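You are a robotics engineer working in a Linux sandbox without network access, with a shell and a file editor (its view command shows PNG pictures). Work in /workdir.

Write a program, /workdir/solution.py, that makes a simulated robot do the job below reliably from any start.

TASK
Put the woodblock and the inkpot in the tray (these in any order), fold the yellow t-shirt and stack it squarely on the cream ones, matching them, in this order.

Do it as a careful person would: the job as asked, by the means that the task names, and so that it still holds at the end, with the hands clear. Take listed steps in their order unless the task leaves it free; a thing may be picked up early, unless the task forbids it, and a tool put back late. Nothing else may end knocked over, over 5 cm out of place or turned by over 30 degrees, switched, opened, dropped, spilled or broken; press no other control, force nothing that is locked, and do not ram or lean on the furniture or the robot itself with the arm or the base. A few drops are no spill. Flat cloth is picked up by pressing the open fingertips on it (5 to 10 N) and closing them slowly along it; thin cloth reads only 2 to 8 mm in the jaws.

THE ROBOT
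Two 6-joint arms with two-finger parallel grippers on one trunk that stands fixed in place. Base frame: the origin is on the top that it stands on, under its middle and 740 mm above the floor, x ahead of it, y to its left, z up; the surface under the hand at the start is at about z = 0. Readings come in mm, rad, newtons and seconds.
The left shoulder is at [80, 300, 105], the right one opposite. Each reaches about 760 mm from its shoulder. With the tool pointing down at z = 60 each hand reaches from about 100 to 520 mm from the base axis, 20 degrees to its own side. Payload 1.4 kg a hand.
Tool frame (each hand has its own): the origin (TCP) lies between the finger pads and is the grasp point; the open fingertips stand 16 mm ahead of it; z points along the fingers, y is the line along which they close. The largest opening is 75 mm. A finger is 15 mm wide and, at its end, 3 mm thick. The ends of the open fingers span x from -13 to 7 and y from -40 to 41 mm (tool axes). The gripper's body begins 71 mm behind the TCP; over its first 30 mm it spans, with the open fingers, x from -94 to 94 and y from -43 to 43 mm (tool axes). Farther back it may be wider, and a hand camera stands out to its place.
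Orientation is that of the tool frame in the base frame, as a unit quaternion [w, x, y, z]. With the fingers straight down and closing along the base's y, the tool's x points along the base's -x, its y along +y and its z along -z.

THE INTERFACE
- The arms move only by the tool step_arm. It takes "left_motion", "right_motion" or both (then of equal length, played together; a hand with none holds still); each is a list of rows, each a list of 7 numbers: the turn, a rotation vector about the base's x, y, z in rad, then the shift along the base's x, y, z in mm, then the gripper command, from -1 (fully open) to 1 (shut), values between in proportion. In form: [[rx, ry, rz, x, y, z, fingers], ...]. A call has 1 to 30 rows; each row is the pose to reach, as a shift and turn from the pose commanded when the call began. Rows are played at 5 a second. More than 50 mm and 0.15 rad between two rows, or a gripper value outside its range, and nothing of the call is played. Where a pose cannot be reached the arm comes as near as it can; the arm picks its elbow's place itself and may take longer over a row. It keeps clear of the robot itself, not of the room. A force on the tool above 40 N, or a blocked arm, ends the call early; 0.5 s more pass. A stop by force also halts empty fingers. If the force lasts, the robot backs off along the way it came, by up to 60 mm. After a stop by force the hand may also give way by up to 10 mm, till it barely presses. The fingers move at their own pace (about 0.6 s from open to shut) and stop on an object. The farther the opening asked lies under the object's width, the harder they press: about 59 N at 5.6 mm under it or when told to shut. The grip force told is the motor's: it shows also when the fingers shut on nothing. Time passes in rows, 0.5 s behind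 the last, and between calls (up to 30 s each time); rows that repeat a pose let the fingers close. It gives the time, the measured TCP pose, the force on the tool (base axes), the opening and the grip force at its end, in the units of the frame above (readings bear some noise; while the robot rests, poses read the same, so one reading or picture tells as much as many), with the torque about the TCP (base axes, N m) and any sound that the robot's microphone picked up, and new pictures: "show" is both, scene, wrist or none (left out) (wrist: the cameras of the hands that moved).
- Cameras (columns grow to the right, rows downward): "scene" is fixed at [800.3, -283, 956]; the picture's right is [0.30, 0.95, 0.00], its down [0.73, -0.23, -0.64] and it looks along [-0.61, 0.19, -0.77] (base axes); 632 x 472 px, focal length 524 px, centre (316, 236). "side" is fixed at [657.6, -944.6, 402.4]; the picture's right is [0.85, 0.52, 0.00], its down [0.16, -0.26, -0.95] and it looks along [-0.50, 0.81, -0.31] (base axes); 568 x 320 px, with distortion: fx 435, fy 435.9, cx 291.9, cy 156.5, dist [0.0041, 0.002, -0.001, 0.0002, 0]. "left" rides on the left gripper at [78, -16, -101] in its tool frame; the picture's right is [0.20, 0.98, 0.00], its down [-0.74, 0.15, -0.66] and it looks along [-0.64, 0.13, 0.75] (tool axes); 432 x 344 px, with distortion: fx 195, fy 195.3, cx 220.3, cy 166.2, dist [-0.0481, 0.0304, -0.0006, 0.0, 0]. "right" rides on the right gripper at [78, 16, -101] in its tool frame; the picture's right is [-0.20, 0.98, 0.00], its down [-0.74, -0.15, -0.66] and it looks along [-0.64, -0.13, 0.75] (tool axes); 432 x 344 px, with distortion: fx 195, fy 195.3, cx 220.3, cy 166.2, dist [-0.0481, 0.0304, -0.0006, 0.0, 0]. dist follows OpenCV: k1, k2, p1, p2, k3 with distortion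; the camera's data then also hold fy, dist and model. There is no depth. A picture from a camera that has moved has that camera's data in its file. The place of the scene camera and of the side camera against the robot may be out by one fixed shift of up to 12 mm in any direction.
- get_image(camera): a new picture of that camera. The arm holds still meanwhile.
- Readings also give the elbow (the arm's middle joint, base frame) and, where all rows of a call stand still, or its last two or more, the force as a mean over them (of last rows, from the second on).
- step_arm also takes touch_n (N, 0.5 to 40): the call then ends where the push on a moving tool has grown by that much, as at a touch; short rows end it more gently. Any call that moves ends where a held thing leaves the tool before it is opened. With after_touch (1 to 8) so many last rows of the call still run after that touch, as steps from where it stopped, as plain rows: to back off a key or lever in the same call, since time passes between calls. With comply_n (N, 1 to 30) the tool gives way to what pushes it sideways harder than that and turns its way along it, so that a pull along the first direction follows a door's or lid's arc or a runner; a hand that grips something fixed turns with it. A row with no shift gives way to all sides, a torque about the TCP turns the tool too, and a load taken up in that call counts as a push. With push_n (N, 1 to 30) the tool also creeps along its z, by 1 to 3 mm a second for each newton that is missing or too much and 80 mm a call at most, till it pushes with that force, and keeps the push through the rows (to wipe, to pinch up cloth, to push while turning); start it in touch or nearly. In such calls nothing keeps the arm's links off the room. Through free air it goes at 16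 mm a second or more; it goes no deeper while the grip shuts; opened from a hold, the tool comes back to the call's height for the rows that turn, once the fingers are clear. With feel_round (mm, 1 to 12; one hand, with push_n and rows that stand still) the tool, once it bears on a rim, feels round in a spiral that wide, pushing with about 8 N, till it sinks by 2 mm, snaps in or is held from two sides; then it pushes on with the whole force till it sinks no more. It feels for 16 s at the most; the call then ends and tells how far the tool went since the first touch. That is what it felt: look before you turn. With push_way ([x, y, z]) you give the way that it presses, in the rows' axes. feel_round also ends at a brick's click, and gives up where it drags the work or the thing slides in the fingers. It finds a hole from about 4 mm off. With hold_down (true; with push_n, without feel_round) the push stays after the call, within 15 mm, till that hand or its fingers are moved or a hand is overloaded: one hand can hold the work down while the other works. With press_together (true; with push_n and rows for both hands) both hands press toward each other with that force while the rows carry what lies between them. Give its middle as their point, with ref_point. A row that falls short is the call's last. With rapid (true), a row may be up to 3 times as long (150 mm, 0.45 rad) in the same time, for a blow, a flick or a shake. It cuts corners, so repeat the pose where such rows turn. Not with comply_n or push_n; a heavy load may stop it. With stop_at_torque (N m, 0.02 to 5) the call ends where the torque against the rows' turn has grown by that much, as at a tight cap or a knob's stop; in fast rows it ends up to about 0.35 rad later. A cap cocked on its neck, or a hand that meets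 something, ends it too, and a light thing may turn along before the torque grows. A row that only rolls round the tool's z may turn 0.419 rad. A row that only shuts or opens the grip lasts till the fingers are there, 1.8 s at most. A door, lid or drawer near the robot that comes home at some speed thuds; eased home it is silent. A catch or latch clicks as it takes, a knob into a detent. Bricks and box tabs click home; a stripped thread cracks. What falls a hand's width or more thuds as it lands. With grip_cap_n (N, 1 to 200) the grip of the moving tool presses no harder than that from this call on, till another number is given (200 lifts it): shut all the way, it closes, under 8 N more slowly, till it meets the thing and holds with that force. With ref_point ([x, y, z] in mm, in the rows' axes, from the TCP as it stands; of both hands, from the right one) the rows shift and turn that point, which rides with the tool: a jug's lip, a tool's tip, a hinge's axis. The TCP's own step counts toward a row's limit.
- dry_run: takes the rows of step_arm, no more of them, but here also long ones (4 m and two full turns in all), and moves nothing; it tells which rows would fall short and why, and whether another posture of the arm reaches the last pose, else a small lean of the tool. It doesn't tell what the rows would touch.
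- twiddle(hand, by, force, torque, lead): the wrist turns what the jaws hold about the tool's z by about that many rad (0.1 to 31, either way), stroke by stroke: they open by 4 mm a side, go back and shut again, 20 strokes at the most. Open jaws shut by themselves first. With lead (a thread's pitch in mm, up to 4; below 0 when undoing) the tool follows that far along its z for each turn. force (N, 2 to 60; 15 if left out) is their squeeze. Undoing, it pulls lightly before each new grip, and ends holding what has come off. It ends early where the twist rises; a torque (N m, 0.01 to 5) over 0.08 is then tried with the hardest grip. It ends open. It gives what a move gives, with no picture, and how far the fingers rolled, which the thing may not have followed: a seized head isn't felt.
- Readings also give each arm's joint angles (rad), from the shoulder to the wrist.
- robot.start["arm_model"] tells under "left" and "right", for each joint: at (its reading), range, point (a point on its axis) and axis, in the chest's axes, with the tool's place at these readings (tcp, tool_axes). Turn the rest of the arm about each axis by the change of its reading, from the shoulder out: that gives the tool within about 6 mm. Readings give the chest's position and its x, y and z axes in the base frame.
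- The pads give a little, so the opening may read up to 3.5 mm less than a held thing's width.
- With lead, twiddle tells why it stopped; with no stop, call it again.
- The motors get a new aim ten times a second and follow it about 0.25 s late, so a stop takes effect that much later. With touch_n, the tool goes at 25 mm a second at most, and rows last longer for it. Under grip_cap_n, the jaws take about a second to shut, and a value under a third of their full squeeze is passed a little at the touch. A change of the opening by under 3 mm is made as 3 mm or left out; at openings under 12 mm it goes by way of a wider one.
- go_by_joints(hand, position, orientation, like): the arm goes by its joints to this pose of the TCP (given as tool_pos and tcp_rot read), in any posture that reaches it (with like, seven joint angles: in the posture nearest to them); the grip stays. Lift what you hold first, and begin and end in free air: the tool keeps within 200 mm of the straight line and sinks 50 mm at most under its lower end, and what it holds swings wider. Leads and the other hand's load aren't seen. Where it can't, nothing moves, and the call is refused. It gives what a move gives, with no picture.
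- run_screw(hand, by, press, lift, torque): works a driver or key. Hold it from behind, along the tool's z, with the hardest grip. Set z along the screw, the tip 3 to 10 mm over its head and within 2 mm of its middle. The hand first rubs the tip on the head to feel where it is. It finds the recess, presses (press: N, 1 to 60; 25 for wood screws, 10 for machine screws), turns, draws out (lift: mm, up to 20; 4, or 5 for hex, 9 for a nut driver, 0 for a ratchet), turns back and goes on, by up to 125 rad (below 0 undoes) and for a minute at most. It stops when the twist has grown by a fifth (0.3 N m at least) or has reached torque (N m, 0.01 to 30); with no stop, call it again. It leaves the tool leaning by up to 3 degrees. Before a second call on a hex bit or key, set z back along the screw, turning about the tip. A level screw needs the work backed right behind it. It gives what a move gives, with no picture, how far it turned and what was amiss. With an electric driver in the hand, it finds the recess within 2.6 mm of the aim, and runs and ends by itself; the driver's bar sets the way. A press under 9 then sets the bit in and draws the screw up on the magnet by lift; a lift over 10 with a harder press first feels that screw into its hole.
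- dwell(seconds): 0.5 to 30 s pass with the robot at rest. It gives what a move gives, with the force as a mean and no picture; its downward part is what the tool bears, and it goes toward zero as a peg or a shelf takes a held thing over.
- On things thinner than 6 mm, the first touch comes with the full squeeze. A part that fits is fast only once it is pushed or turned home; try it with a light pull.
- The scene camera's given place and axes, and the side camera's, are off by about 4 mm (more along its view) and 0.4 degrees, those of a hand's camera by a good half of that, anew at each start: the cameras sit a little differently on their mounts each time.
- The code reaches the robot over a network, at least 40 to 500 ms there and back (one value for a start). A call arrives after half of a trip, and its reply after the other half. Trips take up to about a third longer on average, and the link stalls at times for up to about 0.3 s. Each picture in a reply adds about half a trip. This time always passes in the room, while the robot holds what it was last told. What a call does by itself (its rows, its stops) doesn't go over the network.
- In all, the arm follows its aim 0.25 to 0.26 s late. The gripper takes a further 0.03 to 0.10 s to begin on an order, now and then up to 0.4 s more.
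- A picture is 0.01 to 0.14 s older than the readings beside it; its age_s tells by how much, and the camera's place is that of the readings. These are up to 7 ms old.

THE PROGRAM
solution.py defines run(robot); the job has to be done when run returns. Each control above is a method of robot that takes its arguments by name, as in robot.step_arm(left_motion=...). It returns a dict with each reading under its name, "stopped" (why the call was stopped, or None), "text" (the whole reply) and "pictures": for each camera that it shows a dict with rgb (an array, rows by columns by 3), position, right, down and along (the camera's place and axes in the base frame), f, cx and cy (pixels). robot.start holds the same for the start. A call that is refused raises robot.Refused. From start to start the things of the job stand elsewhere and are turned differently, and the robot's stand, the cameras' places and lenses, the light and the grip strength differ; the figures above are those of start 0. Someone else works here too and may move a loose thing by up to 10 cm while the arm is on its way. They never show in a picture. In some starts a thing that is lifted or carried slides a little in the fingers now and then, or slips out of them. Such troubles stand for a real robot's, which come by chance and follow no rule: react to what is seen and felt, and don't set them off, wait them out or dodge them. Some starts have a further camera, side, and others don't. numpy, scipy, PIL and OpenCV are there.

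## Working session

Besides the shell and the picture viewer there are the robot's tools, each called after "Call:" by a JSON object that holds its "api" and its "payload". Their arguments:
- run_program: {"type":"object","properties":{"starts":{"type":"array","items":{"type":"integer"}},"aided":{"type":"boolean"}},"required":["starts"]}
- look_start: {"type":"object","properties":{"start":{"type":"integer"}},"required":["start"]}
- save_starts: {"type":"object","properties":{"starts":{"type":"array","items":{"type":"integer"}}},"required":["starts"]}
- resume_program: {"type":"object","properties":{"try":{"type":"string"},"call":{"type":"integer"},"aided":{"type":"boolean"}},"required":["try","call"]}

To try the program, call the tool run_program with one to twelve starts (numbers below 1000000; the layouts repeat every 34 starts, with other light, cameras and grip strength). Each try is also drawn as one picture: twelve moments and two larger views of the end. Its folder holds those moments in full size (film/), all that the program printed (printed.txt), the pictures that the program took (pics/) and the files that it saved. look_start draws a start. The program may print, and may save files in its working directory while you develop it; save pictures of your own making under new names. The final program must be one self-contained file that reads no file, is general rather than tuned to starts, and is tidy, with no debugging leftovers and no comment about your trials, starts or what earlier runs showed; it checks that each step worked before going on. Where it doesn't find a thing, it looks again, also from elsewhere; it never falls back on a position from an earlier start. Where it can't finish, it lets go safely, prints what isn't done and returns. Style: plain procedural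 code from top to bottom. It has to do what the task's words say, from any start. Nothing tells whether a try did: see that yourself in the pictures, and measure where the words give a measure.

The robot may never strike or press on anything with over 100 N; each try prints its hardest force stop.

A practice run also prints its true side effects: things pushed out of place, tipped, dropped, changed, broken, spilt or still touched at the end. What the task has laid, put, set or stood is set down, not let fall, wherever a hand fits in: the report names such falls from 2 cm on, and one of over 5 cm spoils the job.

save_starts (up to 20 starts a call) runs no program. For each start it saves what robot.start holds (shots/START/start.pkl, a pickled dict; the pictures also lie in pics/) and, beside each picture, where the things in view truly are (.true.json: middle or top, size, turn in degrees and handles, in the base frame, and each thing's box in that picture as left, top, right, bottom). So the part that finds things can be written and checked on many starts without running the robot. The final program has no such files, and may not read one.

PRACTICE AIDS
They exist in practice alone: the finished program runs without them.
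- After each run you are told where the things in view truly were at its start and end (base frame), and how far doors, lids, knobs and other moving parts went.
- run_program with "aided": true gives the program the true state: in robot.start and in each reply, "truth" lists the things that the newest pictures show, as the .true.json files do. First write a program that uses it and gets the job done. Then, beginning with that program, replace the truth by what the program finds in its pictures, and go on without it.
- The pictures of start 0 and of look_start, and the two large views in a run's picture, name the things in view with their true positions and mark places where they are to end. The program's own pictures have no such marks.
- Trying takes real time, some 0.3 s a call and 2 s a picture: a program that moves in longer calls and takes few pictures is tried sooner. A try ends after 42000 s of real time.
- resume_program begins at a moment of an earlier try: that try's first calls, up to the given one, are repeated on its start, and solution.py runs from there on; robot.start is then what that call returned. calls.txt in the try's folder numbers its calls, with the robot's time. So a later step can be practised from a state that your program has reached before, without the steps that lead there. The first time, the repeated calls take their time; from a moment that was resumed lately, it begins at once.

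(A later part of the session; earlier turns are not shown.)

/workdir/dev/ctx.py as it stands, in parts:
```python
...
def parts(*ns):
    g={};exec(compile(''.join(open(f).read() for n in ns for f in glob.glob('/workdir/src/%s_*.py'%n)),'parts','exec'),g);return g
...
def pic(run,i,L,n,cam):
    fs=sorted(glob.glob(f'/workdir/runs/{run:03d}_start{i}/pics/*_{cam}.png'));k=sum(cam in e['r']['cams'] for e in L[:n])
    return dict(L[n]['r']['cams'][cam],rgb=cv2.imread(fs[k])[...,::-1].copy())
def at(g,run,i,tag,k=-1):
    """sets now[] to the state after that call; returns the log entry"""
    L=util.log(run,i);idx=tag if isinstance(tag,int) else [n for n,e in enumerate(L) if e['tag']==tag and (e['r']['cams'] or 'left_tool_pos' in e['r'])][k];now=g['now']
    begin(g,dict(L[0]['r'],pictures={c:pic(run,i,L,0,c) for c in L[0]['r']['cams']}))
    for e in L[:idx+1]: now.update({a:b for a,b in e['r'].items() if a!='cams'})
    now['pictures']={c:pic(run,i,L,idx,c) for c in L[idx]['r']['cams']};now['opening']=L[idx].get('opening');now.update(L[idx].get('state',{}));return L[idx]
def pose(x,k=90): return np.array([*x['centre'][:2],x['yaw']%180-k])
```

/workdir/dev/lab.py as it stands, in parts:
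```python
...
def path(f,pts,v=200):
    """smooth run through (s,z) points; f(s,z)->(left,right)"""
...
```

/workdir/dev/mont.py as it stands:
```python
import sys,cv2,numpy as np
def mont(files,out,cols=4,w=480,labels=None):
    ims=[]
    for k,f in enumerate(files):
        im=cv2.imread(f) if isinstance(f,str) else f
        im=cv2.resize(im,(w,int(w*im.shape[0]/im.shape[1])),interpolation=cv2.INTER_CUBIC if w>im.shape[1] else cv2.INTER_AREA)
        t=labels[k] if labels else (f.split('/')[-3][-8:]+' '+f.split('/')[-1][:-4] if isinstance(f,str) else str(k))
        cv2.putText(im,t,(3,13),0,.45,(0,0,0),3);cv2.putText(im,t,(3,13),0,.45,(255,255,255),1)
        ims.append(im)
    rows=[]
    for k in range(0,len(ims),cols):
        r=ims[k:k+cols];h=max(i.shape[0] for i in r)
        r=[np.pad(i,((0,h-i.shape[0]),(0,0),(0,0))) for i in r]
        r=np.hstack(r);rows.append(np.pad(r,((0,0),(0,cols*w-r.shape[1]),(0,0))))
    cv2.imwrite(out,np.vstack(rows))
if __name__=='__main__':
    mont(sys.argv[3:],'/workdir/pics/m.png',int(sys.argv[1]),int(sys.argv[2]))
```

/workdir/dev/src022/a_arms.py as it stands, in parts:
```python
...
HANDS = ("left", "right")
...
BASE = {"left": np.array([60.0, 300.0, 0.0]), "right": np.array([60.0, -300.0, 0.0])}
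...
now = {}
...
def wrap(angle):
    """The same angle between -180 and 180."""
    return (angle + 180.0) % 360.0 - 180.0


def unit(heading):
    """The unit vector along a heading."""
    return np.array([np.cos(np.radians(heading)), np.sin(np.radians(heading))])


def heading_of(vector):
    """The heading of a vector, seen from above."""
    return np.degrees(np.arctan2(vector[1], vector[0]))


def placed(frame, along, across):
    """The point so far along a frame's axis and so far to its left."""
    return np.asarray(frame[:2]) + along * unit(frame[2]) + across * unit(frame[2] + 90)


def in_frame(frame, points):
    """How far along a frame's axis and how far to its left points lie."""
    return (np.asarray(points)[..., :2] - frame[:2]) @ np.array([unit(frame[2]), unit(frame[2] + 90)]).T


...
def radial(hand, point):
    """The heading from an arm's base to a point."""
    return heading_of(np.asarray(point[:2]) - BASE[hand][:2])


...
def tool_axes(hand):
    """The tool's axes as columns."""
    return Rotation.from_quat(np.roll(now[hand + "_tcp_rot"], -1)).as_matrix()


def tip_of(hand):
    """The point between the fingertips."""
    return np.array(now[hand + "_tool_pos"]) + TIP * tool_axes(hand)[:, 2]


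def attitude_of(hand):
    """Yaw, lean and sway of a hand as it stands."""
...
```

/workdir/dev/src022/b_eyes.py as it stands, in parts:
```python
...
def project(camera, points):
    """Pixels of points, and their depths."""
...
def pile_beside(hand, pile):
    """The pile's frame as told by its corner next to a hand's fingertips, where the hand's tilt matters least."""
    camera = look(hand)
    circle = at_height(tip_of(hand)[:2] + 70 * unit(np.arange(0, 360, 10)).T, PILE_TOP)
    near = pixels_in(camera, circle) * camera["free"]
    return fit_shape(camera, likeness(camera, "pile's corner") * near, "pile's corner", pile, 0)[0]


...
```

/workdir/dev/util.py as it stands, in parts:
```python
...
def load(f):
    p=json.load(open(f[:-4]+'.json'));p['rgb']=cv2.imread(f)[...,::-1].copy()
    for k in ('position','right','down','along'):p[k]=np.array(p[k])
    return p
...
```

View /workdir/pics/m.png

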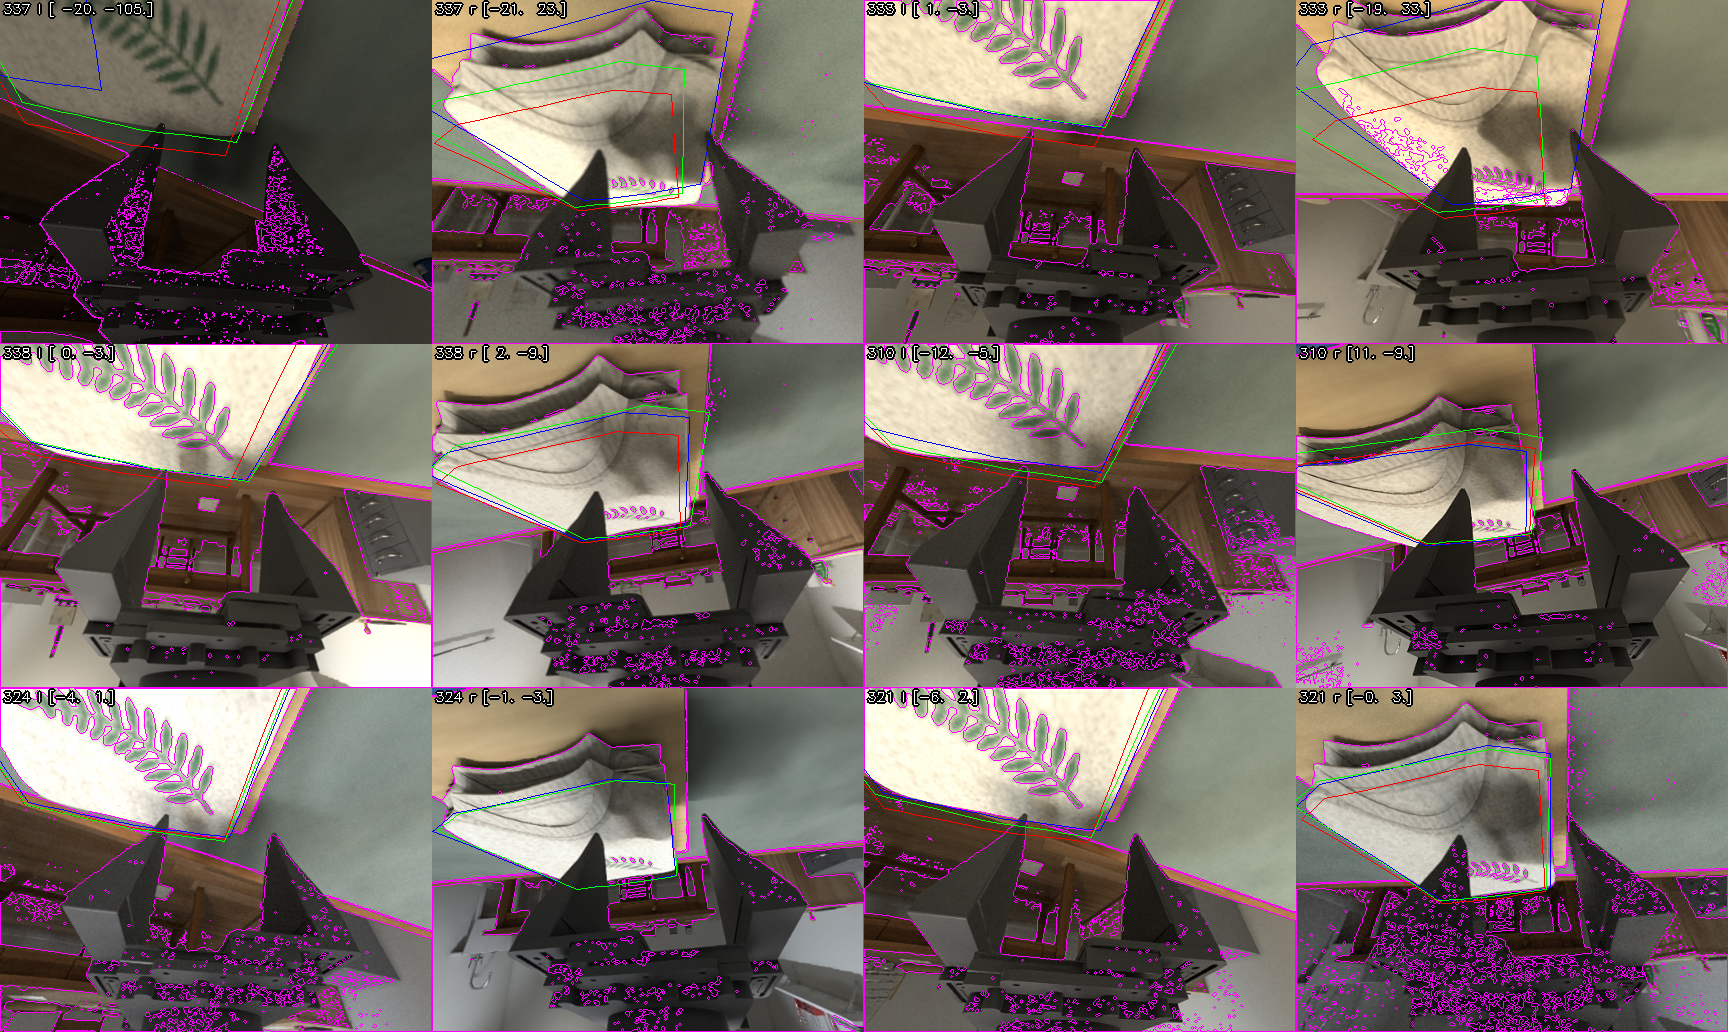

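```bash
cd /workdir; cat > dev/t48.py <<'EOF'
"""sightings: error against the truth, the hand's miss of its goal, picture age. RUN:ids"""
import sys;sys.path.insert(0,'/workdir/dev')
from ctx import *
np.set_printoptions(precision=0,suppress=True,linewidth=220,legacy='1.25')
g=parts('a','b','c','e');globals().update({k:v for k,v in g.items() if k[0]!='_'})
for spec in sys.argv[1:]:
  run,ids=spec.split(':');run=int(run)
  for i in map(int,ids.split(',')):
    L=util.log(run,i);T=None;out=[]
    for k,e in enumerate(L):
        for x in e['r'].get('truth') or []:
            if x['name'].startswith('folded') and x['centre'][2]>30: T=pose(x)
        for n in e.get('notes',[]):
            if n[0]=='sight':
                at(g,run,i,k);h=n[1];sc=n[3];fit=pile_beside(h,sc);goal=placed(sc,80 if h=='left' else -60,71);err=in_frame(T,fit)
                d=fit[:2]-T[:2];rd=radial(h,goal)
                out.append('%s err%s rad/tan%s miss%s att%s r%d age%.2f'%(h[0],err,np.array([d@unit(rd),d@unit(rd+90)]),tip_of(h)-[*goal,66],np.array(attitude_of(h))-[rd,0,0],np.linalg.norm(goal-BASE[h][:2]),e['r']['cams'][h].get('age_s',-1)))
    sg=[x[1] for e in L for x in e.get('notes',[]) if x[0]=='sags']
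    print(i,'scene',in_frame(T0,sc) if (T0:=T) is not None else '',*out,{k[0]:round(v) for k,v in sg[0].items()} if sg else '')
EOF
python3 dev/t48.py 22:306,310,318,321,324,331,333,334,336,337,338,361 21:315,327,313,320,328,330,311,329,309,319,323,339
```

```text
306 scene [ 2. -0.] l err[  4. -10.] rad/tan[ 7. -7.] miss[ -5.   4. -14.] att[26.  4.  0.] r426 age0.02 r err[3. 7.] rad/tan[8. 1.] miss[-6. -5. -6.] att[-59.  20.  -0.] r476 age0.02 {'l': 1, 'r': 4}
310 scene [ 7. -3.] l err[-12.  -5.] rad/tan[-9. -9.] miss[ 1. -3.  1.] att[23. 20. -0.] r486 age0.03 r err[11. -9.] rad/tan[ -2. -14.] miss[-2.  2. -5.] att[-49.  25.  -0.] r503 age0.04 {'l': -4, 'r': -4}
318 scene [10. -2.] l err[ 2. -7.] rad/tan[ 6. -5.] miss[ 3.  2. -1.] att[30. 11. -1.] r440 age0.02 r err[-3. -1.] rad/tan[-3.  2.] miss[-0.  0. -2.] att[-54.  15.  -0.] r467 age0.03 {'l': 4, 'r': -1}
321 scene [  3. -49.] l err[-6.  2.] rad/tan[-6. -2.] miss[-1.  1. -5.] att[37. 10. -0.] r439 age0.03 r err[-0.  3.] rad/tan[2. 2.] miss[ 7. -2. -0.] att[-43.  15.  -0.] r473 age0.04 {'l': -4, 'r': 2}
324 scene [-2. -3.] l err[-4.  1.] rad/tan[-5. -1.] miss[-1.  0.  1.] att[31.  5. -0.] r403 age0.14 r err[-1. -3.] rad/tan[-3. -1.] miss[-0.  2. -1.] att[-51.  25.   0.] r497 age0.10 {'l': -5, 'r': 1}
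331 scene [-1. -0.] l err[-14.   6.] rad/tan[-15.  -3.] miss[0. 2. 1.] att[34. 15.  0.] r461 age0.05 r err[1. 2.] rad/tan[2. 1.] miss[-2. -2. -5.] att[-46.  10.  -1.] r457 age0.04 {'l': -4, 'r': 2}
333 scene [23. -4.] l err[ 1. -3.] rad/tan[ 3. -2.] miss[ 5. -3. -3.] att[28. 15. -0.] r480 age0.05 r err[-19.  33.] rad/tan[16. 34.] miss[-1. -3.  1.] att[-55.  14.   0.] r459 age0.03 {'l': 2, 'r': 11}
334 scene [-7. -4.] l err[-12.   0.] rad/tan[-11.  -4.] miss[-1. -2.  1.] att[24. 15. -0.] r464 age0.04 r err[-4. 11.] rad/tan[8. 8.] miss[ 0.  1. -1.] att[-63.  15.   0.] r458 age0.05 {'l': -3, 'r': 6}
336 scene [  7. -11.] l err[ 5. -5.] rad/tan[ 7. -2.] miss[3. 0. 0.] att[24. 15. -0.] r479 age0.11 r err[-1. -2.] rad/tan[-2. -0.] miss[ 1. -0. -1.] att[-62.  10.  -0.] r450 age0.11 {'l': 4, 'r': -1}
337 scene [31. -7.] l err[ -20. -105.] rad/tan[ 49. -95.] miss[-1. -2.  1.] att[39.  0.  0.] r379 age0.03 r err[-21.  23.] rad/tan[-1. 31.] miss[ 1.  0. -4.] att[-40.  20.   0.] r491 age0.03 {'l': -8, 'r': 13}
338 scene [ 13. -17.] l err[ 0. -3.] rad/tan[ 2. -3.] miss[ 2. -0. -1.] att[24. 21. -0.] r489 age0.09 r err[ 2. -9.] rad/tan[-6. -7.] miss[ 3. -4. -2.] att[-53.  25.  -0.] r494 age0.11 {'l': 0, 'r': -1}
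361 scene [-17. -26.] l err[-6. -7.] rad/tan[ 0. -9.] miss[ 1. -2. -1.] att[43. -0. -1.] r404 age0.04 r err[-3. -4.] rad/tan[-5.  1.] miss[-2. -0. -2.] att[-53.   0.   0.] r402 age0.05 {'l': 0, 'r': 0}
315 scene [10. -2.] l err[-2. -4.] rad/tan[-0. -4.] miss[-0.  1. -2.] att[30. -0. -0.] r386 age0.02 r err[ 3. -6.] rad/tan[-4. -6.] miss[ 2.  1. -3.] att[-55.  25.  -0.] r490 age0.03 
327 scene [ -6. -14.] l err[-3. -5.] rad/tan[ 1. -6.] miss[-0. -2. -4.] att[41.  5. -0.] r412 age0.09 r err[-0. -2.] rad/tan[-2. -1.] miss[  2. -10.  -3.] att[-52.  -0.  -1.] r411 age0.09 
313 scene [-1.  2.] l err[ 0. -4.] rad/tan[ 2. -4.] miss[ 1. -1. -4.] att[26. 15.  0.] r460 age0.05 r err[-11.  18.] rad/tan[ 9. 19.] miss[ 2.  1. -0.] att[-50.  20.   1.] r483 age0.02 
320 scene [ 6. -2.] l err[-4.  3.] rad/tan[-4.  2.] miss[-1.  0.  3.] att[16. 15.  0.] r459 age0.03 r err[-6. -5.] rad/tan[-7.  4.] miss[-2. -3.  3.] att[-62.  25.  -0.] r491 age0.02 
328 scene [ 9. -7.] l err[-11.   3.] rad/tan[-11.   0.] miss[0. 2. 0.] att[18. 25.  0.] r511 age0.10 r err[ -9. -11.] rad/tan[-14.   3.] miss[-1. -0. -0.] att[-59.  15.   0.] r465 age0.09 
330 scene [  2. -75.] l err[-5.  1.] rad/tan[-5. -1.] miss[-4.  1. -3.] att[26. 15. -0.] r469 age0.03 r err[3. 3.] rad/tan[ 4. -1.] miss[-4.  0. -7.] att[-54.  20.  -0.] r476 age0.04 
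311 scene [ -8. -70.] l err[-8.  3.] rad/tan[-8. -1.] miss[-5.  2. -3.] att[30. 15. -0.] r471 age0.05 r err[-1. -4.] rad/tan[-4. -2.] miss[-1. -3.  1.] att[-50.  15.  -0.] r471 age0.04 
329 scene [   7. -122.] l err[-10.  -2.] rad/tan[-8. -6.] miss[0. 1. 1.] att[21. 25. -0.] r512 age0.04 r err[-21.   2.] rad/tan[-10.  19.] miss[-1. -1.  1.] att[-53.  20.   1.] r480 age0.03 
309 scene [ 3. -8.] l err[ 5. -3.] rad/tan[ 6. -1.] miss[-2. -1.  6.] att[21. 30. -0.] r532 age0.02 r err[ 5. -7.] rad/tan[-3. -8.] miss[-2.  2. -5.] att[-50.  20.  -0.] r482 age0.05 
319 scene [-11.  17.] l err[-6.  3.] rad/tan[-7.  0.] miss[-2.  2. -0.] att[21.  5. -0.] r420 age0.02 r err[-6. 23.] rad/tan[17. 17.] miss[ 2. -4. -3.] att[-51.  30.  -0.] r514 age0.03 
323 scene [ 8. -5.] l err[-7.  5.] rad/tan[-9.  0.] miss[ 1. -1.  4.] att[35. 10.  0.] r443 age0.05 r err[ 2. -1.] rad/tan[ 0. -2.] miss[ 1. -1.  3.] att[-54.   5.  -0.] r433 age0.04 
339 scene [  9. -15.] l err[-12.   5.] rad/tan[-13.  -0.] miss[-0. -4.  0.] att[25. 21.  0.] r492 age0.12 r err[-10.   2.] rad/tan[-4.  9.] miss[-1. -3. -0.] att[-55.  20.  -0.] r480 age0.12 
```

```bash
cd /workdir; cat > dev/t49.py <<'EOF'
"""read fingertips drawn into the fixed cameras' pictures. RUN:ids"""
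import sys;sys.path.insert(0,'/workdir/dev')
from ctx import *
g=parts('a','b','c','e');globals().update({k:v for k,v in g.items() if k[0]!='_'});ims=[];labs=[]
for spec in sys.argv[1:]:
  run,ids=spec.split(':');run=int(run)
  for i in map(int,ids.split(',')):
    L=util.log(run,i);sh=[e['state'].get('scene shift') for e in L if 'scene shift' in e['state']][-1]
    for n,e in enumerate(L):
        now.update({k:v for k,v in e['r'].items() if k!='cams'})
        if 'scene' in e['r']['cams'] and e['tag'] in('start','halve.carry','fold_sides.carry','pat','halved_length.clear_view','see_collar.clear_view'):
            c=pic(run,i,L,n,'scene');T=[pose(x) for q in L[:n+1] for x in q['r'].get('truth') or [] if x['name'].startswith('folded') and x['centre'][2]>30][-1]
            if n==0: sh=np.append(T[:2]-[x[3] for q in L for x in q.get('notes',[]) if x[0]=='sight'][0][:2],0)
            c['position']=np.array(c['position'])+sh;h='right';p,d=project(c,tip_of(h));s=c['f']/d;R=int(60*s);im=cv2.copyMakeBorder(c['rgb'][...,::-1],200,200,200,200,0)
            x,y=(p+200).astype(int)
            if not(R<x<1032-R and R<y<872-R): continue
            im=cv2.resize(im[y-R:y+R,x-R:x+R],(240,240),interpolation=cv2.INTER_CUBIC);w=now[h+'_grip_width']/2
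            for sg in(-1,1):
                pts=[tip_of(h)+tool_axes(h)@[a,sg*(w+b),z] for a,b,z in((-2,2,-80),(6,0,0),(-13,0,0),(-80,2,-80))];q=(project(c,pts)[0]+200-[x-R,y-R])*120/R
                cv2.polylines(im,[q.astype(np.int32)],False,(0,0,255),1)
            ims.append(im);labs.append('%d %s'%(i,e['tag'][:9]))
mont(ims,'/workdir/pics/m.png',8,240,labs)
EOF
python3 dev/t49.py 22:333,337,338
```

```text
(no output)
```

View /workdir/pics/m.png

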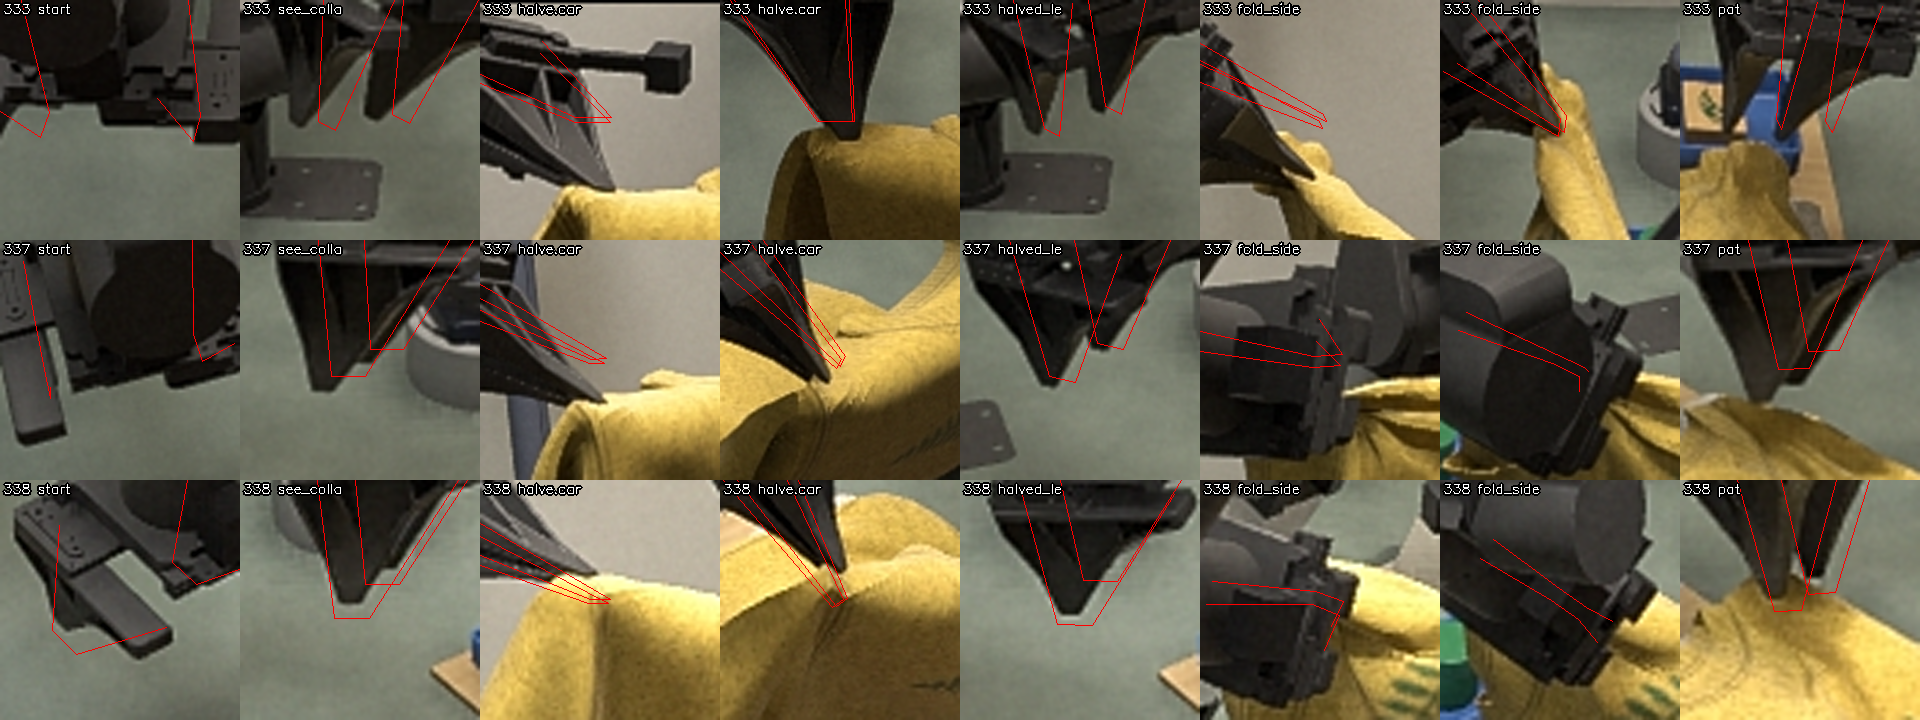

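```bash
cd /workdir
cat > dev/t50.py <<'EOF'
"""hand errors against what the shirt does in the hangs"""
import sys;sys.path.insert(0,'/workdir/dev')
from ctx import *
import pickle
g=parts('a','b','c','e');globals().update({k:v for k,v in g.items() if k[0]!='_'})
np.set_printoptions(precision=0,suppress=True,linewidth=250,legacy='1.25');R=[]
for spec in sys.argv[1:]:
  run,ids=spec.split(':');run=int(run)
  for i in map(int,ids.split(',')):
    L=util.log(run,i);err={}
    def tips(n):
        for e in L[:n+1]: now.update({k:v for k,v in e['r'].items() if k!='cams'})
        return {h:tip_of(h) for h in HANDS}
    def pile(n): return pose([x for e in L[:n+1] for x in e['r'].get('truth') or [] if x['name'].startswith('folded') and x['centre'][2]>30][-1])
    for k,e in enumerate(L):
        for n in e.get('notes',[]):
            if n[0]=='sight': at(g,run,i,k);err[n[1]]=in_frame(pile(k),pile_beside(n[1],pile(k)+[-5,5,0]))
    if len(err)<2: continue
    if i==337: err['left']=np.zeros(2)
    def seen(tag): return [n for n,e in enumerate(L) if e['tag']==tag and 'left_tool_pos' in e['r'] and util.yel(e)]
    H,F=seen('halve.carry'),seen('fold_sides.carry');f=[n for n,e in enumerate(L) if e['tag']=='fold_sides.carry' and 'left_tool_pos' in e['r']]
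    if not H or not F or F[0]!=f[0]: print(i,'no hang');continue
    zp={h:tips(max(n for n,e in enumerate(L) if e['tag']=='take_side.pinch' and e['args'].get('push_n') and h+'_motion' in e['args']))[h][2]-54 for h in HANDS}
    t=tips(H[0]);y=util.yel(L[H[0]]);oc=np.array(y['own_corners']);mid=(t['left']+t['right'])/2;P=pile(H[0])
    hem=np.r_[oc[0,2]-t['left'][2],oc[1,2]-t['right'][2]];hemy=in_frame(P,oc[:2].mean(0))[1]-in_frame(P,mid)[1];neck=y['neck'][2]-mid[2];hd=wrap(heading_of(t['left']-t['right'])-P[2]-90)
    t=tips(F[0]);y=util.yel(L[F[0]]);oc2=np.array(y['own_corners']);mid=(t['left']+t['right'])/2;P=pile(F[0]);att=np.r_[attitude_of('right')]
    c=in_frame(P,y['centre'])-in_frame(P,mid);D=np.r_[in_frame(P,oc2[3])-in_frame(P,mid),oc2[3,2]-mid[2]];nk=np.r_[in_frame(P,y['neck'])-in_frame(P,t['right']),y['neck'][2]-t['right'][2]]
    P2=pile(len(L)-1);y=[util.yel(e) for e in L if util.yel(e)][-1];oe=in_frame(P2,y['own_corners'])
    row=dict(i=i,el=err['left'][1],er=err['right'][1],ea=err['right'][0],zl=zp['left'],zr=zp['right'],hemL=hem[0],hemR=hem[1],hemy=hemy,neck=neck,dz=t['right'][2]-t['left'][2],Da=D[0],Dz=D[2],nka=nk[0],nkz=nk[2],Dend=oe[3,0],h0=oe[0,0],h1=oe[1,0],nv=in_frame(P2,y['neck'])[1],sway=att[2],lean=att[1])
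    R.append(row)
print(*['%5s'%k for k in R[0]])
for r in sorted(R,key=lambda r:r['er']): print(*['%5.0f'%v for v in r.values()])
pickle.dump(R,open('/tmp/R.pkl','wb'))
EOF
python3 dev/t50.py 22:306,310,318,321,324,331,333,334,336,337,338,361 21:315,327,313,320,328,330,311,329,309,319,323,339 20:282,291,280,283,301,273,278,288,281,292,298,274
```

```text
    i    el    er    ea    zl    zr  hemL  hemR  hemy  neck    dz    Da    Dz   nka   nkz  Dend    h0    h1    nv  sway  lean
  328     4   -12    -8    -3    -2  -370  -370    -4    -3     9   -41  -284   -59   -54   -16   -78   -49    11    61     9
  292    -6   -12     1     0    -4  -346  -386   -30   -52     8   -57  -290   -79   -58   -22   -37   -53     1    68     9
  281    -4   -12    -3    -0    -5  -309  -306   -13   -99     1   -61  -240    65   -33   -41   108   101    20    68    13
  338    -2   -10     3     0    -1  -348  -400   -37   -49    -7     7  -297   -45   -69    27   -44   -44    -9    72    10
  310    -5   -10    10    -3    -3  -333  -398   -56   -22    12   -52  -279   -36   -36     1   -68   -57    13    73     9
  309    -2    -8     4     7    -1  -325  -401    -9   -44     8   -76  -291   -61   -49   -49   -57   -60    11    73     4
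  273     1    -7     6     1     1  -366  -395    10    11    -3   -23  -286   -46   -54   -10   -89   -59    14    67     5
  315    -2    -6   -13    -2    -3  -356  -384    -3    -7     6   -11  -307   -50   -75    18   -79   -42    -2    73     9
  311     5    -6     0    -1     0  -352  -397   -57   -32     4   -49  -283   -55   -52   -13   -39   -30     7    75     9
  320     4    -6     2    -0     0  -356  -387   -22   -13     5   -67  -297   -75   -64   -32   -68   -59     7    68     4
  361    -7    -4    -4    -0     0  -352  -395   -46   -33     6   -47  -311   -49   -71   -29   -86   -39   -25    69     9
  278     5    -4    -6    -3    -1  -368  -395   -34   -18    10   -14  -294   -51   -62    10   -64   -76     3    62     5
  324     2    -3    -6    -3     1  -349  -395   -61   -37    -7    26  -302   -44   -83    24   -51   -36   -11    72    15
  336    -4    -3    -1     3    -1  -356  -403   -30   -15    -4   -33  -296   -54   -59   -13   -60   -42    11    62    10
  323     7    -3     2    -3    -0  -335  -400   -35   -32     4   -62  -304   -67   -54   -30   -98   -68     9    69     4
  274    -4    -2    -1     1     3  -362  -388   -10   -47     8   -23  -301   -50   -74     8   -62   -48   -14    68    19
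  318    -6    -2    -1     3    -1  -338  -407    -5   -27    -3   -39  -302   -53   -62   -11   -63   -41     8    68    10
  327    -6    -2    -2     1     0  -344  -403   -30   -22    -1   -34  -296   -54   -58   -22   -71   -54    -6    63    13
  288     6    -1     1    -5     1  -354  -389   -23   -22    13   -38  -307   -58   -75    -1   -71   -54   -17    68    -1
  329    -2     1   -13     0    -0  -360  -392    20    -6     5   -16  -302   -58   -76     4  -102   -62    -5    67    10
  331     7     1    -1    -3     1  -370  -377   -15   -10    10   -24  -292   -45   -61    -5   -98   -55    16    73     9
  321     3     2    -3    -3     1  -355  -385   -21   -11     3    -7  -297   -47   -66     8   -69   -42     2    73    14
  339     6     3   -41    -3     1  -336  -392   -20   -27     6   -23  -306   -50   -76     4   -29   -73     0    72     5
  330     3     3     1     1     1  -351  -400    -2   -38     2    -8  -295   -53   -64    27    46   110    10    71     5
  298    -5     4     6    -2     5  -371  -383   -21   -17    -5    33  -290   -30   -76    39   -76   -52   -11    73    15
  306    -8     5     4     1     3  -350  -399   -11   -42    14   -69  -312   -57   -70   -35   -66   -48     4    68     9
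  334     1    10    -6    -2     5  -380  -390   -16    -7     9     8  -298   -47   -79    16   -94   -43    -1    66    11
  319     3    16   -11    -4     9  -395  -372     4   -13     2    82  -304   -17  -105    89   -75   -57   -11    70    17
  313    -4    16   -11     1     9  -370  -409   -43   -48    -5    49  -313   -33  -102    58   -59   -36    -9    70    11
  337     0    22    -1   -41    10  -384  -375     4   -22    17    -5  -283   -31   -75    41   -19    34    -3    72    25
  291    -1    25   -33    -2     9  -381  -387     6   -13    12    35  -307   -34   -95    63   -58    44     1    65    15
  283    -1    25    -8    -1     6  -389  -390     4   -18     5    23  -308   -24   -96    41   -95   -13   -12    70    20
  333    -2    34   -32     1     9  -397  -394    13   -24    17     5  -312   -32  -100    50    71   101   -14    64    11
```

```bash
cd /workdir; cat > dev/t51.py <<'EOF'
import pickle,numpy as np
R=[r for r in pickle.load(open('/tmp/R.pkl','rb')) if r['i'] not in(281,)];D={k:np.array([r[k] for r in R],float) for k in R[0]};D['zl'][D['i']==337]=0;D['d']=D['er']-D['el'];D['tilt']=D['hemL']-D['hemR'];D['nkt']=D['nkz']+D['dz']/2
def reg(y,*xs):
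    A=np.c_[np.array([D[x] for x in xs]).T,np.ones(len(R))];b=np.linalg.lstsq(A,D[y],rcond=None)[0];r=D[y]-A@b;s=np.sqrt(r@r/(len(R)-A.shape[1]));se=s*np.sqrt(np.diag(np.linalg.inv(A.T@A)))
    print(y,'sd %.1f ->%.1f:'%(D[y].std(),s),*['%s %.2f+-%.2f'%t for t in zip(xs+('1',),b,se)])
if __name__=='__main__':
  reg('zr','er');reg('zr','d');reg('zl','el')
  for y in('Da','Dend','nkz','nv'):
    reg(y,'er','dz');reg(y,'zr','dz');reg(y,'zr','zl','dz');reg(y,'er','el','dz');reg(y,'er','el','zr','zl','dz')
  for y in('tilt','hemy'): reg(y,'er');reg(y,'er','el');reg(y,'zr','zl');reg(y,'er','el','zr','zl')
EOF
python3 dev/t51.py; sed -n 1,40p dev/kin.py | head -60
```

```text
zr sd 3.8 ->1.6: er 0.30+-0.03 1 1.21+-0.29
zr sd 3.8 ->2.1: d 0.26+-0.03 1 1.21+-0.38
zl sd 2.4 ->2.0: el -0.29+-0.08 1 -0.85+-0.36
Da sd 36.5 ->23.6: er 2.48+-0.38 dz -2.90+-0.67 1 -7.74+-5.26
Da sd 36.5 ->22.5: zr 7.42+-1.07 dz -2.33+-0.62 1 -19.16+-5.21
Da sd 36.5 ->18.6: zr 7.39+-0.88 zl -5.32+-1.41 dz -2.62+-0.52 1 -21.57+-4.36
Da sd 36.5 ->23.5: er 2.51+-0.38 el 1.06+-0.94 dz -3.00+-0.67 1 -6.90+-5.29
Da sd 36.5 ->18.0: er 1.16+-0.72 el -0.93+-0.86 zr 4.30+-2.09 zl -6.51+-1.62 dz -2.92+-0.54 1 -17.98+-5.27
Dend sd 31.6 ->21.2: er 2.24+-0.35 dz -1.50+-0.60 1 10.35+-4.72
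Dend sd 31.6 ->20.9: zr 6.55+-0.99 dz -0.96+-0.57 1 0.23+-4.85
Dend sd 31.6 ->18.7: zr 6.53+-0.89 zl -4.09+-1.41 dz -1.19+-0.52 1 -1.62+-4.37
Dend sd 31.6 ->21.2: er 2.26+-0.35 el 0.78+-0.85 dz -1.57+-0.61 1 10.96+-4.78
Dend sd 31.6 ->18.0: er 1.30+-0.72 el -0.79+-0.85 zr 3.05+-2.09 zl -5.16+-1.62 dz -1.53+-0.54 1 2.72+-5.25
nkz sd 16.0 ->9.2: er -1.24+-0.15 dz 0.66+-0.26 1 -71.10+-2.05
nkz sd 16.0 ->10.2: zr -3.41+-0.48 dz 0.34+-0.28 1 -65.79+-2.35
nkz sd 16.0 ->10.0: zr -3.40+-0.47 zl 1.08+-0.75 dz 0.40+-0.28 1 -65.30+-2.34
nkz sd 16.0 ->9.3: er -1.24+-0.15 el -0.01+-0.37 dz 0.66+-0.27 1 -71.11+-2.10
nkz sd 16.0 ->8.7: er -1.03+-0.35 el 0.53+-0.41 zr -0.66+-1.01 zl 1.83+-0.78 dz 0.67+-0.26 1 -68.85+-2.55
nv sd 10.2 ->9.8: er -0.38+-0.16 dz 0.26+-0.28 1 -1.20+-2.19
nv sd 10.2 ->9.7: zr -1.14+-0.46 dz 0.17+-0.27 1 0.55+-2.25
nv sd 10.2 ->9.8: zr -1.13+-0.46 zl 0.70+-0.74 dz 0.21+-0.27 1 0.87+-2.28
nv sd 10.2 ->9.6: er -0.36+-0.16 el 0.58+-0.38 dz 0.20+-0.27 1 -0.74+-2.16
nv sd 10.2 ->8.9: er -0.11+-0.36 el 1.14+-0.42 zr -0.80+-1.04 zl 1.89+-0.80 dz 0.21+-0.27 1 1.79+-2.61
tilt sd 24.3 ->20.0: er -1.28+-0.31 1 35.16+-3.59
tilt sd 24.3 ->19.5: er -1.30+-0.30 el -1.23+-0.77 1 34.72+-3.51
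tilt sd 24.3 ->17.3: zr -4.05+-0.80 zl 3.61+-1.29 1 42.62+-3.51
tilt sd 24.3 ->17.8: er -0.28+-0.66 el -0.17+-0.84 zr -3.28+-1.99 zl 3.46+-1.59 1 41.62+-4.21
hemy sd 20.8 ->19.0: er 0.86+-0.29 1 -19.89+-3.41
hemy sd 20.8 ->19.3: er 0.86+-0.30 el 0.03+-0.76 1 -19.88+-3.48
hemy sd 20.8 ->19.7: zr 2.09+-0.92 zl 1.93+-1.47 1 -20.52+-4.01
hemy sd 20.8 ->18.9: er 1.38+-0.70 el 0.84+-0.90 zr -1.66+-2.11 zl 2.68+-1.69 1 -15.62+-4.47
import numpy as np
from scipy.spatial.transform import Rotation as Rot
DOWN = np.array([[-1.,0,0],[0,1,0],[0,0,-1]])
BASE = {'left':np.array([60.,300.,0]),'right':np.array([60.,-300.,0])}
SIGN = {'left':-1,'right':1}
L1,L2,L3,TZ,TX,KNEE=264.0,252.3,74.1,166.3,44.0,0.240
LIM=np.array([[-2.58,2.58],[-1.536,2.059],[.035,3.054],[-1.536,1.536],[-1.536,1.536],[-2.059,2.059]])
def Rz(a): c,s=np.cos(a),np.sin(a);return np.array([[c,-s,0],[s,c,0],[0,0,1]])
def Ry(a): c,s=np.cos(a),np.sin(a);return np.array([[c,0,s],[0,1,0],[-s,0,c]])
def Rx(a): c,s=np.cos(a),np.sin(a);return np.array([[1,0,0],[0,c,-s],[0,s,c]])
def fk(h,q):
    a2=q[1];a3=q[1]+q[2]-KNEE;a4=q[1]+q[2]+q[3]+np.pi/2
    r=20+L1*np.sin(a2)+L2*np.sin(a3)+L3*np.sin(a4-np.pi/2);z=105+L1*np.cos(a2)+L2*np.cos(a3)+L3*np.cos(a4-np.pi/2)
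    R=Rz(q[0])@Ry(a4-np.pi/2)@Rx(q[4])@Rz(q[5])
    return BASE[h]+Rz(q[0])@[r,0,z]+R@[TX,0,TZ],R
def ik(h,p,R):
    w=p-R@[TX,0,TZ]-BASE[h]
    q0=np.arctan2(w[1],w[0]);M=Rz(-q0)@R
    a4=np.arctan2(M[0,2],M[2,2]);a4+=2*np.pi*(a4<-1)
    q4=np.arcsin(np.clip(-M[1,2],-1,1));q5=np.arctan2(M[1,0],M[1,1])
    r=np.hypot(w[0],w[1])-20-L3*np.sin(a4);z=w[2]-105-L3*np.cos(a4)
    d=np.hypot(r,z);c=(d*d-L1*L1-L2*L2)/(2*L1*L2)
    b=np.arccos(np.clip(c,-1,1))
    q1=np.arctan2(r,z)-np.arctan2(L2*np.sin(b),L1+L2*np.cos(b))
    q=np.array([q0,q1,b+KNEE,a4-q1-b-KNEE,q4,q5])
    return q,min(np.min(q-LIM[:,0]),np.min(LIM[:,1]-q),(L1+L2-d)/100)
```

```bash
cd /workdir; cat > dev/t52.py <<'EOF'
"""more observables per try, added to /tmp/R.pkl"""
import sys;sys.path.insert(0,'/workdir/dev')
from ctx import *
import pickle
g=parts('a','b','c','e');globals().update({k:v for k,v in g.items() if k[0]!='_'})
R=pickle.load(open('/tmp/R.pkl','rb'))
for r in R:
    i=r['i'];run=[int(p.split('/')[-1][:3]) for p in glob.glob('/workdir/runs/02[012]_start%d'%i)][0];L=util.log(run,i);N=lambda k:[x for e in L for x in e.get('notes',[]) if x[0]==k]
    def tips(n):
        for e in L[:n+1]: now.update({k:v for k,v in e['r'].items() if k!='cams'})
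        return {h:tip_of(h) for h in HANDS}
    def pile(n): return pose([x for e in L[:n+1] for x in e['r'].get('truth') or [] if x['name'].startswith('folded') and x['centre'][2]>30][-1])
    H=[n for n,e in enumerate(L) if e['tag']=='halve.carry' and 'left_tool_pos' in e['r']];t=tips(H[-1]);P=pile(H[-1]);mid=in_frame(P,(t['left']+t['right'])/2)
    k=[n for n,e in enumerate(L) if e['tag'].startswith('halved_length') and util.yel(e)][0];y=util.yel(L[k]);P2=pile(k);nk=in_frame(P2,y['neck']);oc=in_frame(P2,y['own_corners'])
    r.update(hna=nk[0]-mid[0],hnv=nk[1]-mid[1],hh0=oc[0,0]-nk[0],hh1=oc[1,0]-nk[0],hv0=oc[0,1]-nk[1],hv1=oc[1,1]-nk[1],ln=np.median(N('lengths')[0][1][:3]))
    aim={x[1]:x for x in N('aim')};col=N('lengths')[0][2];f=[n for n,e in enumerate(L) if e['tag']=='fold_sides.carry' and 'left_tool_pos' in e['r']];t=tips(f[0]-1)
    r.update(pv=in_frame(P2,t['right'])[1]-nk[1],pvl=in_frame(P2,t['left'])[1]-nk[1],pa=in_frame(P2,t['right'])[0]-nk[0],aimr=aim['right'][3][0]-aim['right'][2][0],aiml=aim['left'][3][0]-aim['left'][2][0])
    t=tips(f[0]);y=util.yel(L[f[0]]);r['dneck']=np.linalg.norm(np.array(y['neck'])-t['right']);r['ny']=(in_frame(P2,y['neck'])-in_frame(P2,t['right']))[1]
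    t=tips(f[-1]);r['qv']=in_frame(P2,t['right'])[1];r['qvl']=in_frame(P2,t['left'])[1]
    E=N('end')[0];r.update(lo=E[1][1],hi=E[2][1],lo0=E[1][0],hi0=E[2][0])
    c2=N('collar2');r['c2a'],r['c2v']=c2[1][2];s=[n for n,e in enumerate(L) if e['tag']=='take_shoulders.pinch' and e['args'].get('push_n')][0];r['zs']=tips(s)['right'][2]
    s=[n for n,e in enumerate(L) if e['tag']=='drag_out.pinch' and e['args'].get('push_n')][0];r['zc']=tips(s)['right'][2];r['lay']=i%34
K='i lay er zr zc zs hna hnv hh0 hh1 hv0 hv1 ln aimr aiml pa pv pvl nkz ny qv qvl nv lo hi lo0 hi0'.split();print(*['%4s'%k for k in K])
for r in sorted(R,key=lambda r:r['er']): print(*['%4.0f'%r[k] for k in K])
pickle.dump(R,open('/tmp/R.pkl','wb'))
EOF
python3 dev/t52.py; cat > /tmp/t.py <<'EOF'
import sys;sys.path.insert(0,'/workdir/dev')
from t51 import *
for y in 'zc zs hna hnv hh0 hh1 hv0 hv1 ln aimr aiml ny'.split(): reg(y,'er')
reg('nkz','er','pv','dz');reg('Da','er','pv','pvl','dz','zl');reg('Dend','er','pv','pvl','dz','zl');reg('nv','er','pv','qv');reg('hi','er','el','qv','qvl');reg('lo','er','el','qv','qvl')
EOF
python3 /tmp/t.py
python3 - <<'EOF'
import sys;sys.path.insert(0,'/workdir/dev')
from ctx import *
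g=parts('a');globals().update({k:v for k,v in g.items() if k[0]!='_'});Z={}
for p in sorted(glob.glob('/workdir/runs/0*_start*/log.pkl')):
    run=int(p.split('/')[-2][:3]);i=int(p.split('/')[-2].split('start')[1])
    if run<8: continue
    L=util.log(run,i);k=[e for e in L if e['tag'].startswith('take_side') and (e['args'] or {}).get('push_n') and 'right_motion' in e['args']]
    if k: now.update(k[0]['r']);Z.setdefault(i%34,[]).append('%d:%.0f'%(run,tip_of('right')[2]-54))
for k in sorted(Z): print(k,*Z[k],end=' | ')
EOF
```

```text
0 8:5 12:-5 15:3 22:3 | 1 10:-46 12:60 15:42 20:1 | 2 11:2 20:3 | 3 8:-2 12:1 21:-1 | 4 10:-3 15:-4 22:-3 | 5 8:1 21:0 | 6 8:-1 12:5 20:-1 | 7 10:12 15:9 21:11 | 8 10:-46 11:-46 12:4 15:2 20:1 | 9 8:-3 20:-5 21:-4 | 10 11:-46 12:8 20:2 | 11 8:8 12:9 20:6 | 12 10:-0 15:-1 22:-1 | 13 8:5 12:5 15:62 21:9 | 14 10:-1 21:0 | 15 10:2 22:1 | 16 10:1 20:1 | 17 8:-1 12:-0 21:-0 | 18 10:-1 22:1 | 19 8:-47 12:15 20:9 | 20 11:-3 20:-4 | 21 10:1 21:0 22:0 | 22 8:-2 12:-2 21:-2 | 23 11:6 15:1 21:-0 | 24 8:2 21:2 | 25 11:4 22:1 | 26 8:6 20:5 | 27 11:17 22:9 | 28 11:6 22:5 | 29 11:-47 12:3 15:0 20:1 | 30 11:-1 22:-1 | 31 11:15 15:11 22:10 | 32 11:1 22:-1 | 33 21:1 | Traceback (most recent call last):
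  File "/workdir/dev/t52.py", line 14, in <module>
    k=[n for n,e in enumerate(L) if e['tag'].startswith('halved_length') and util.yel(e)][0];y=util.yel(L[k]);P2=pile(k);nk=in_frame(P2,y['neck']);oc=in_frame(P2,y['own_corners'])
      ~~~~~~~~~~~~~~~~~~~~~~~~~~~~~~~~~~~~~~~~~~~~~~~~~~~~~~~~~~~~~~~~~~~~~~~~~~~~~~~~~~~^^^
IndexError: list index out of range
Traceback (most recent call last):
  File "/tmp/t.py", line 3, in <module>
    for y in 'zc zs hna hnv hh0 hh1 hv0 hv1 ln aimr aiml ny'.split(): reg(y,'er')
                                                                      ~~~^^^^^^^^
  File "/workdir/dev/t51.py", line 4, in reg
    A=np.c_[np.array([D[x] for x in xs]).T,np.ones(len(R))];b=np.linalg.lstsq(A,D[y],rcond=None)[0];r=D[y]-A@b;s=np.sqrt(r@r/(len(R)-A.shape[1]));se=s*np.sqrt(np.diag(np.linalg.inv(A.T@A)))
                                                                                ~^^^
KeyError: 'zc'
```

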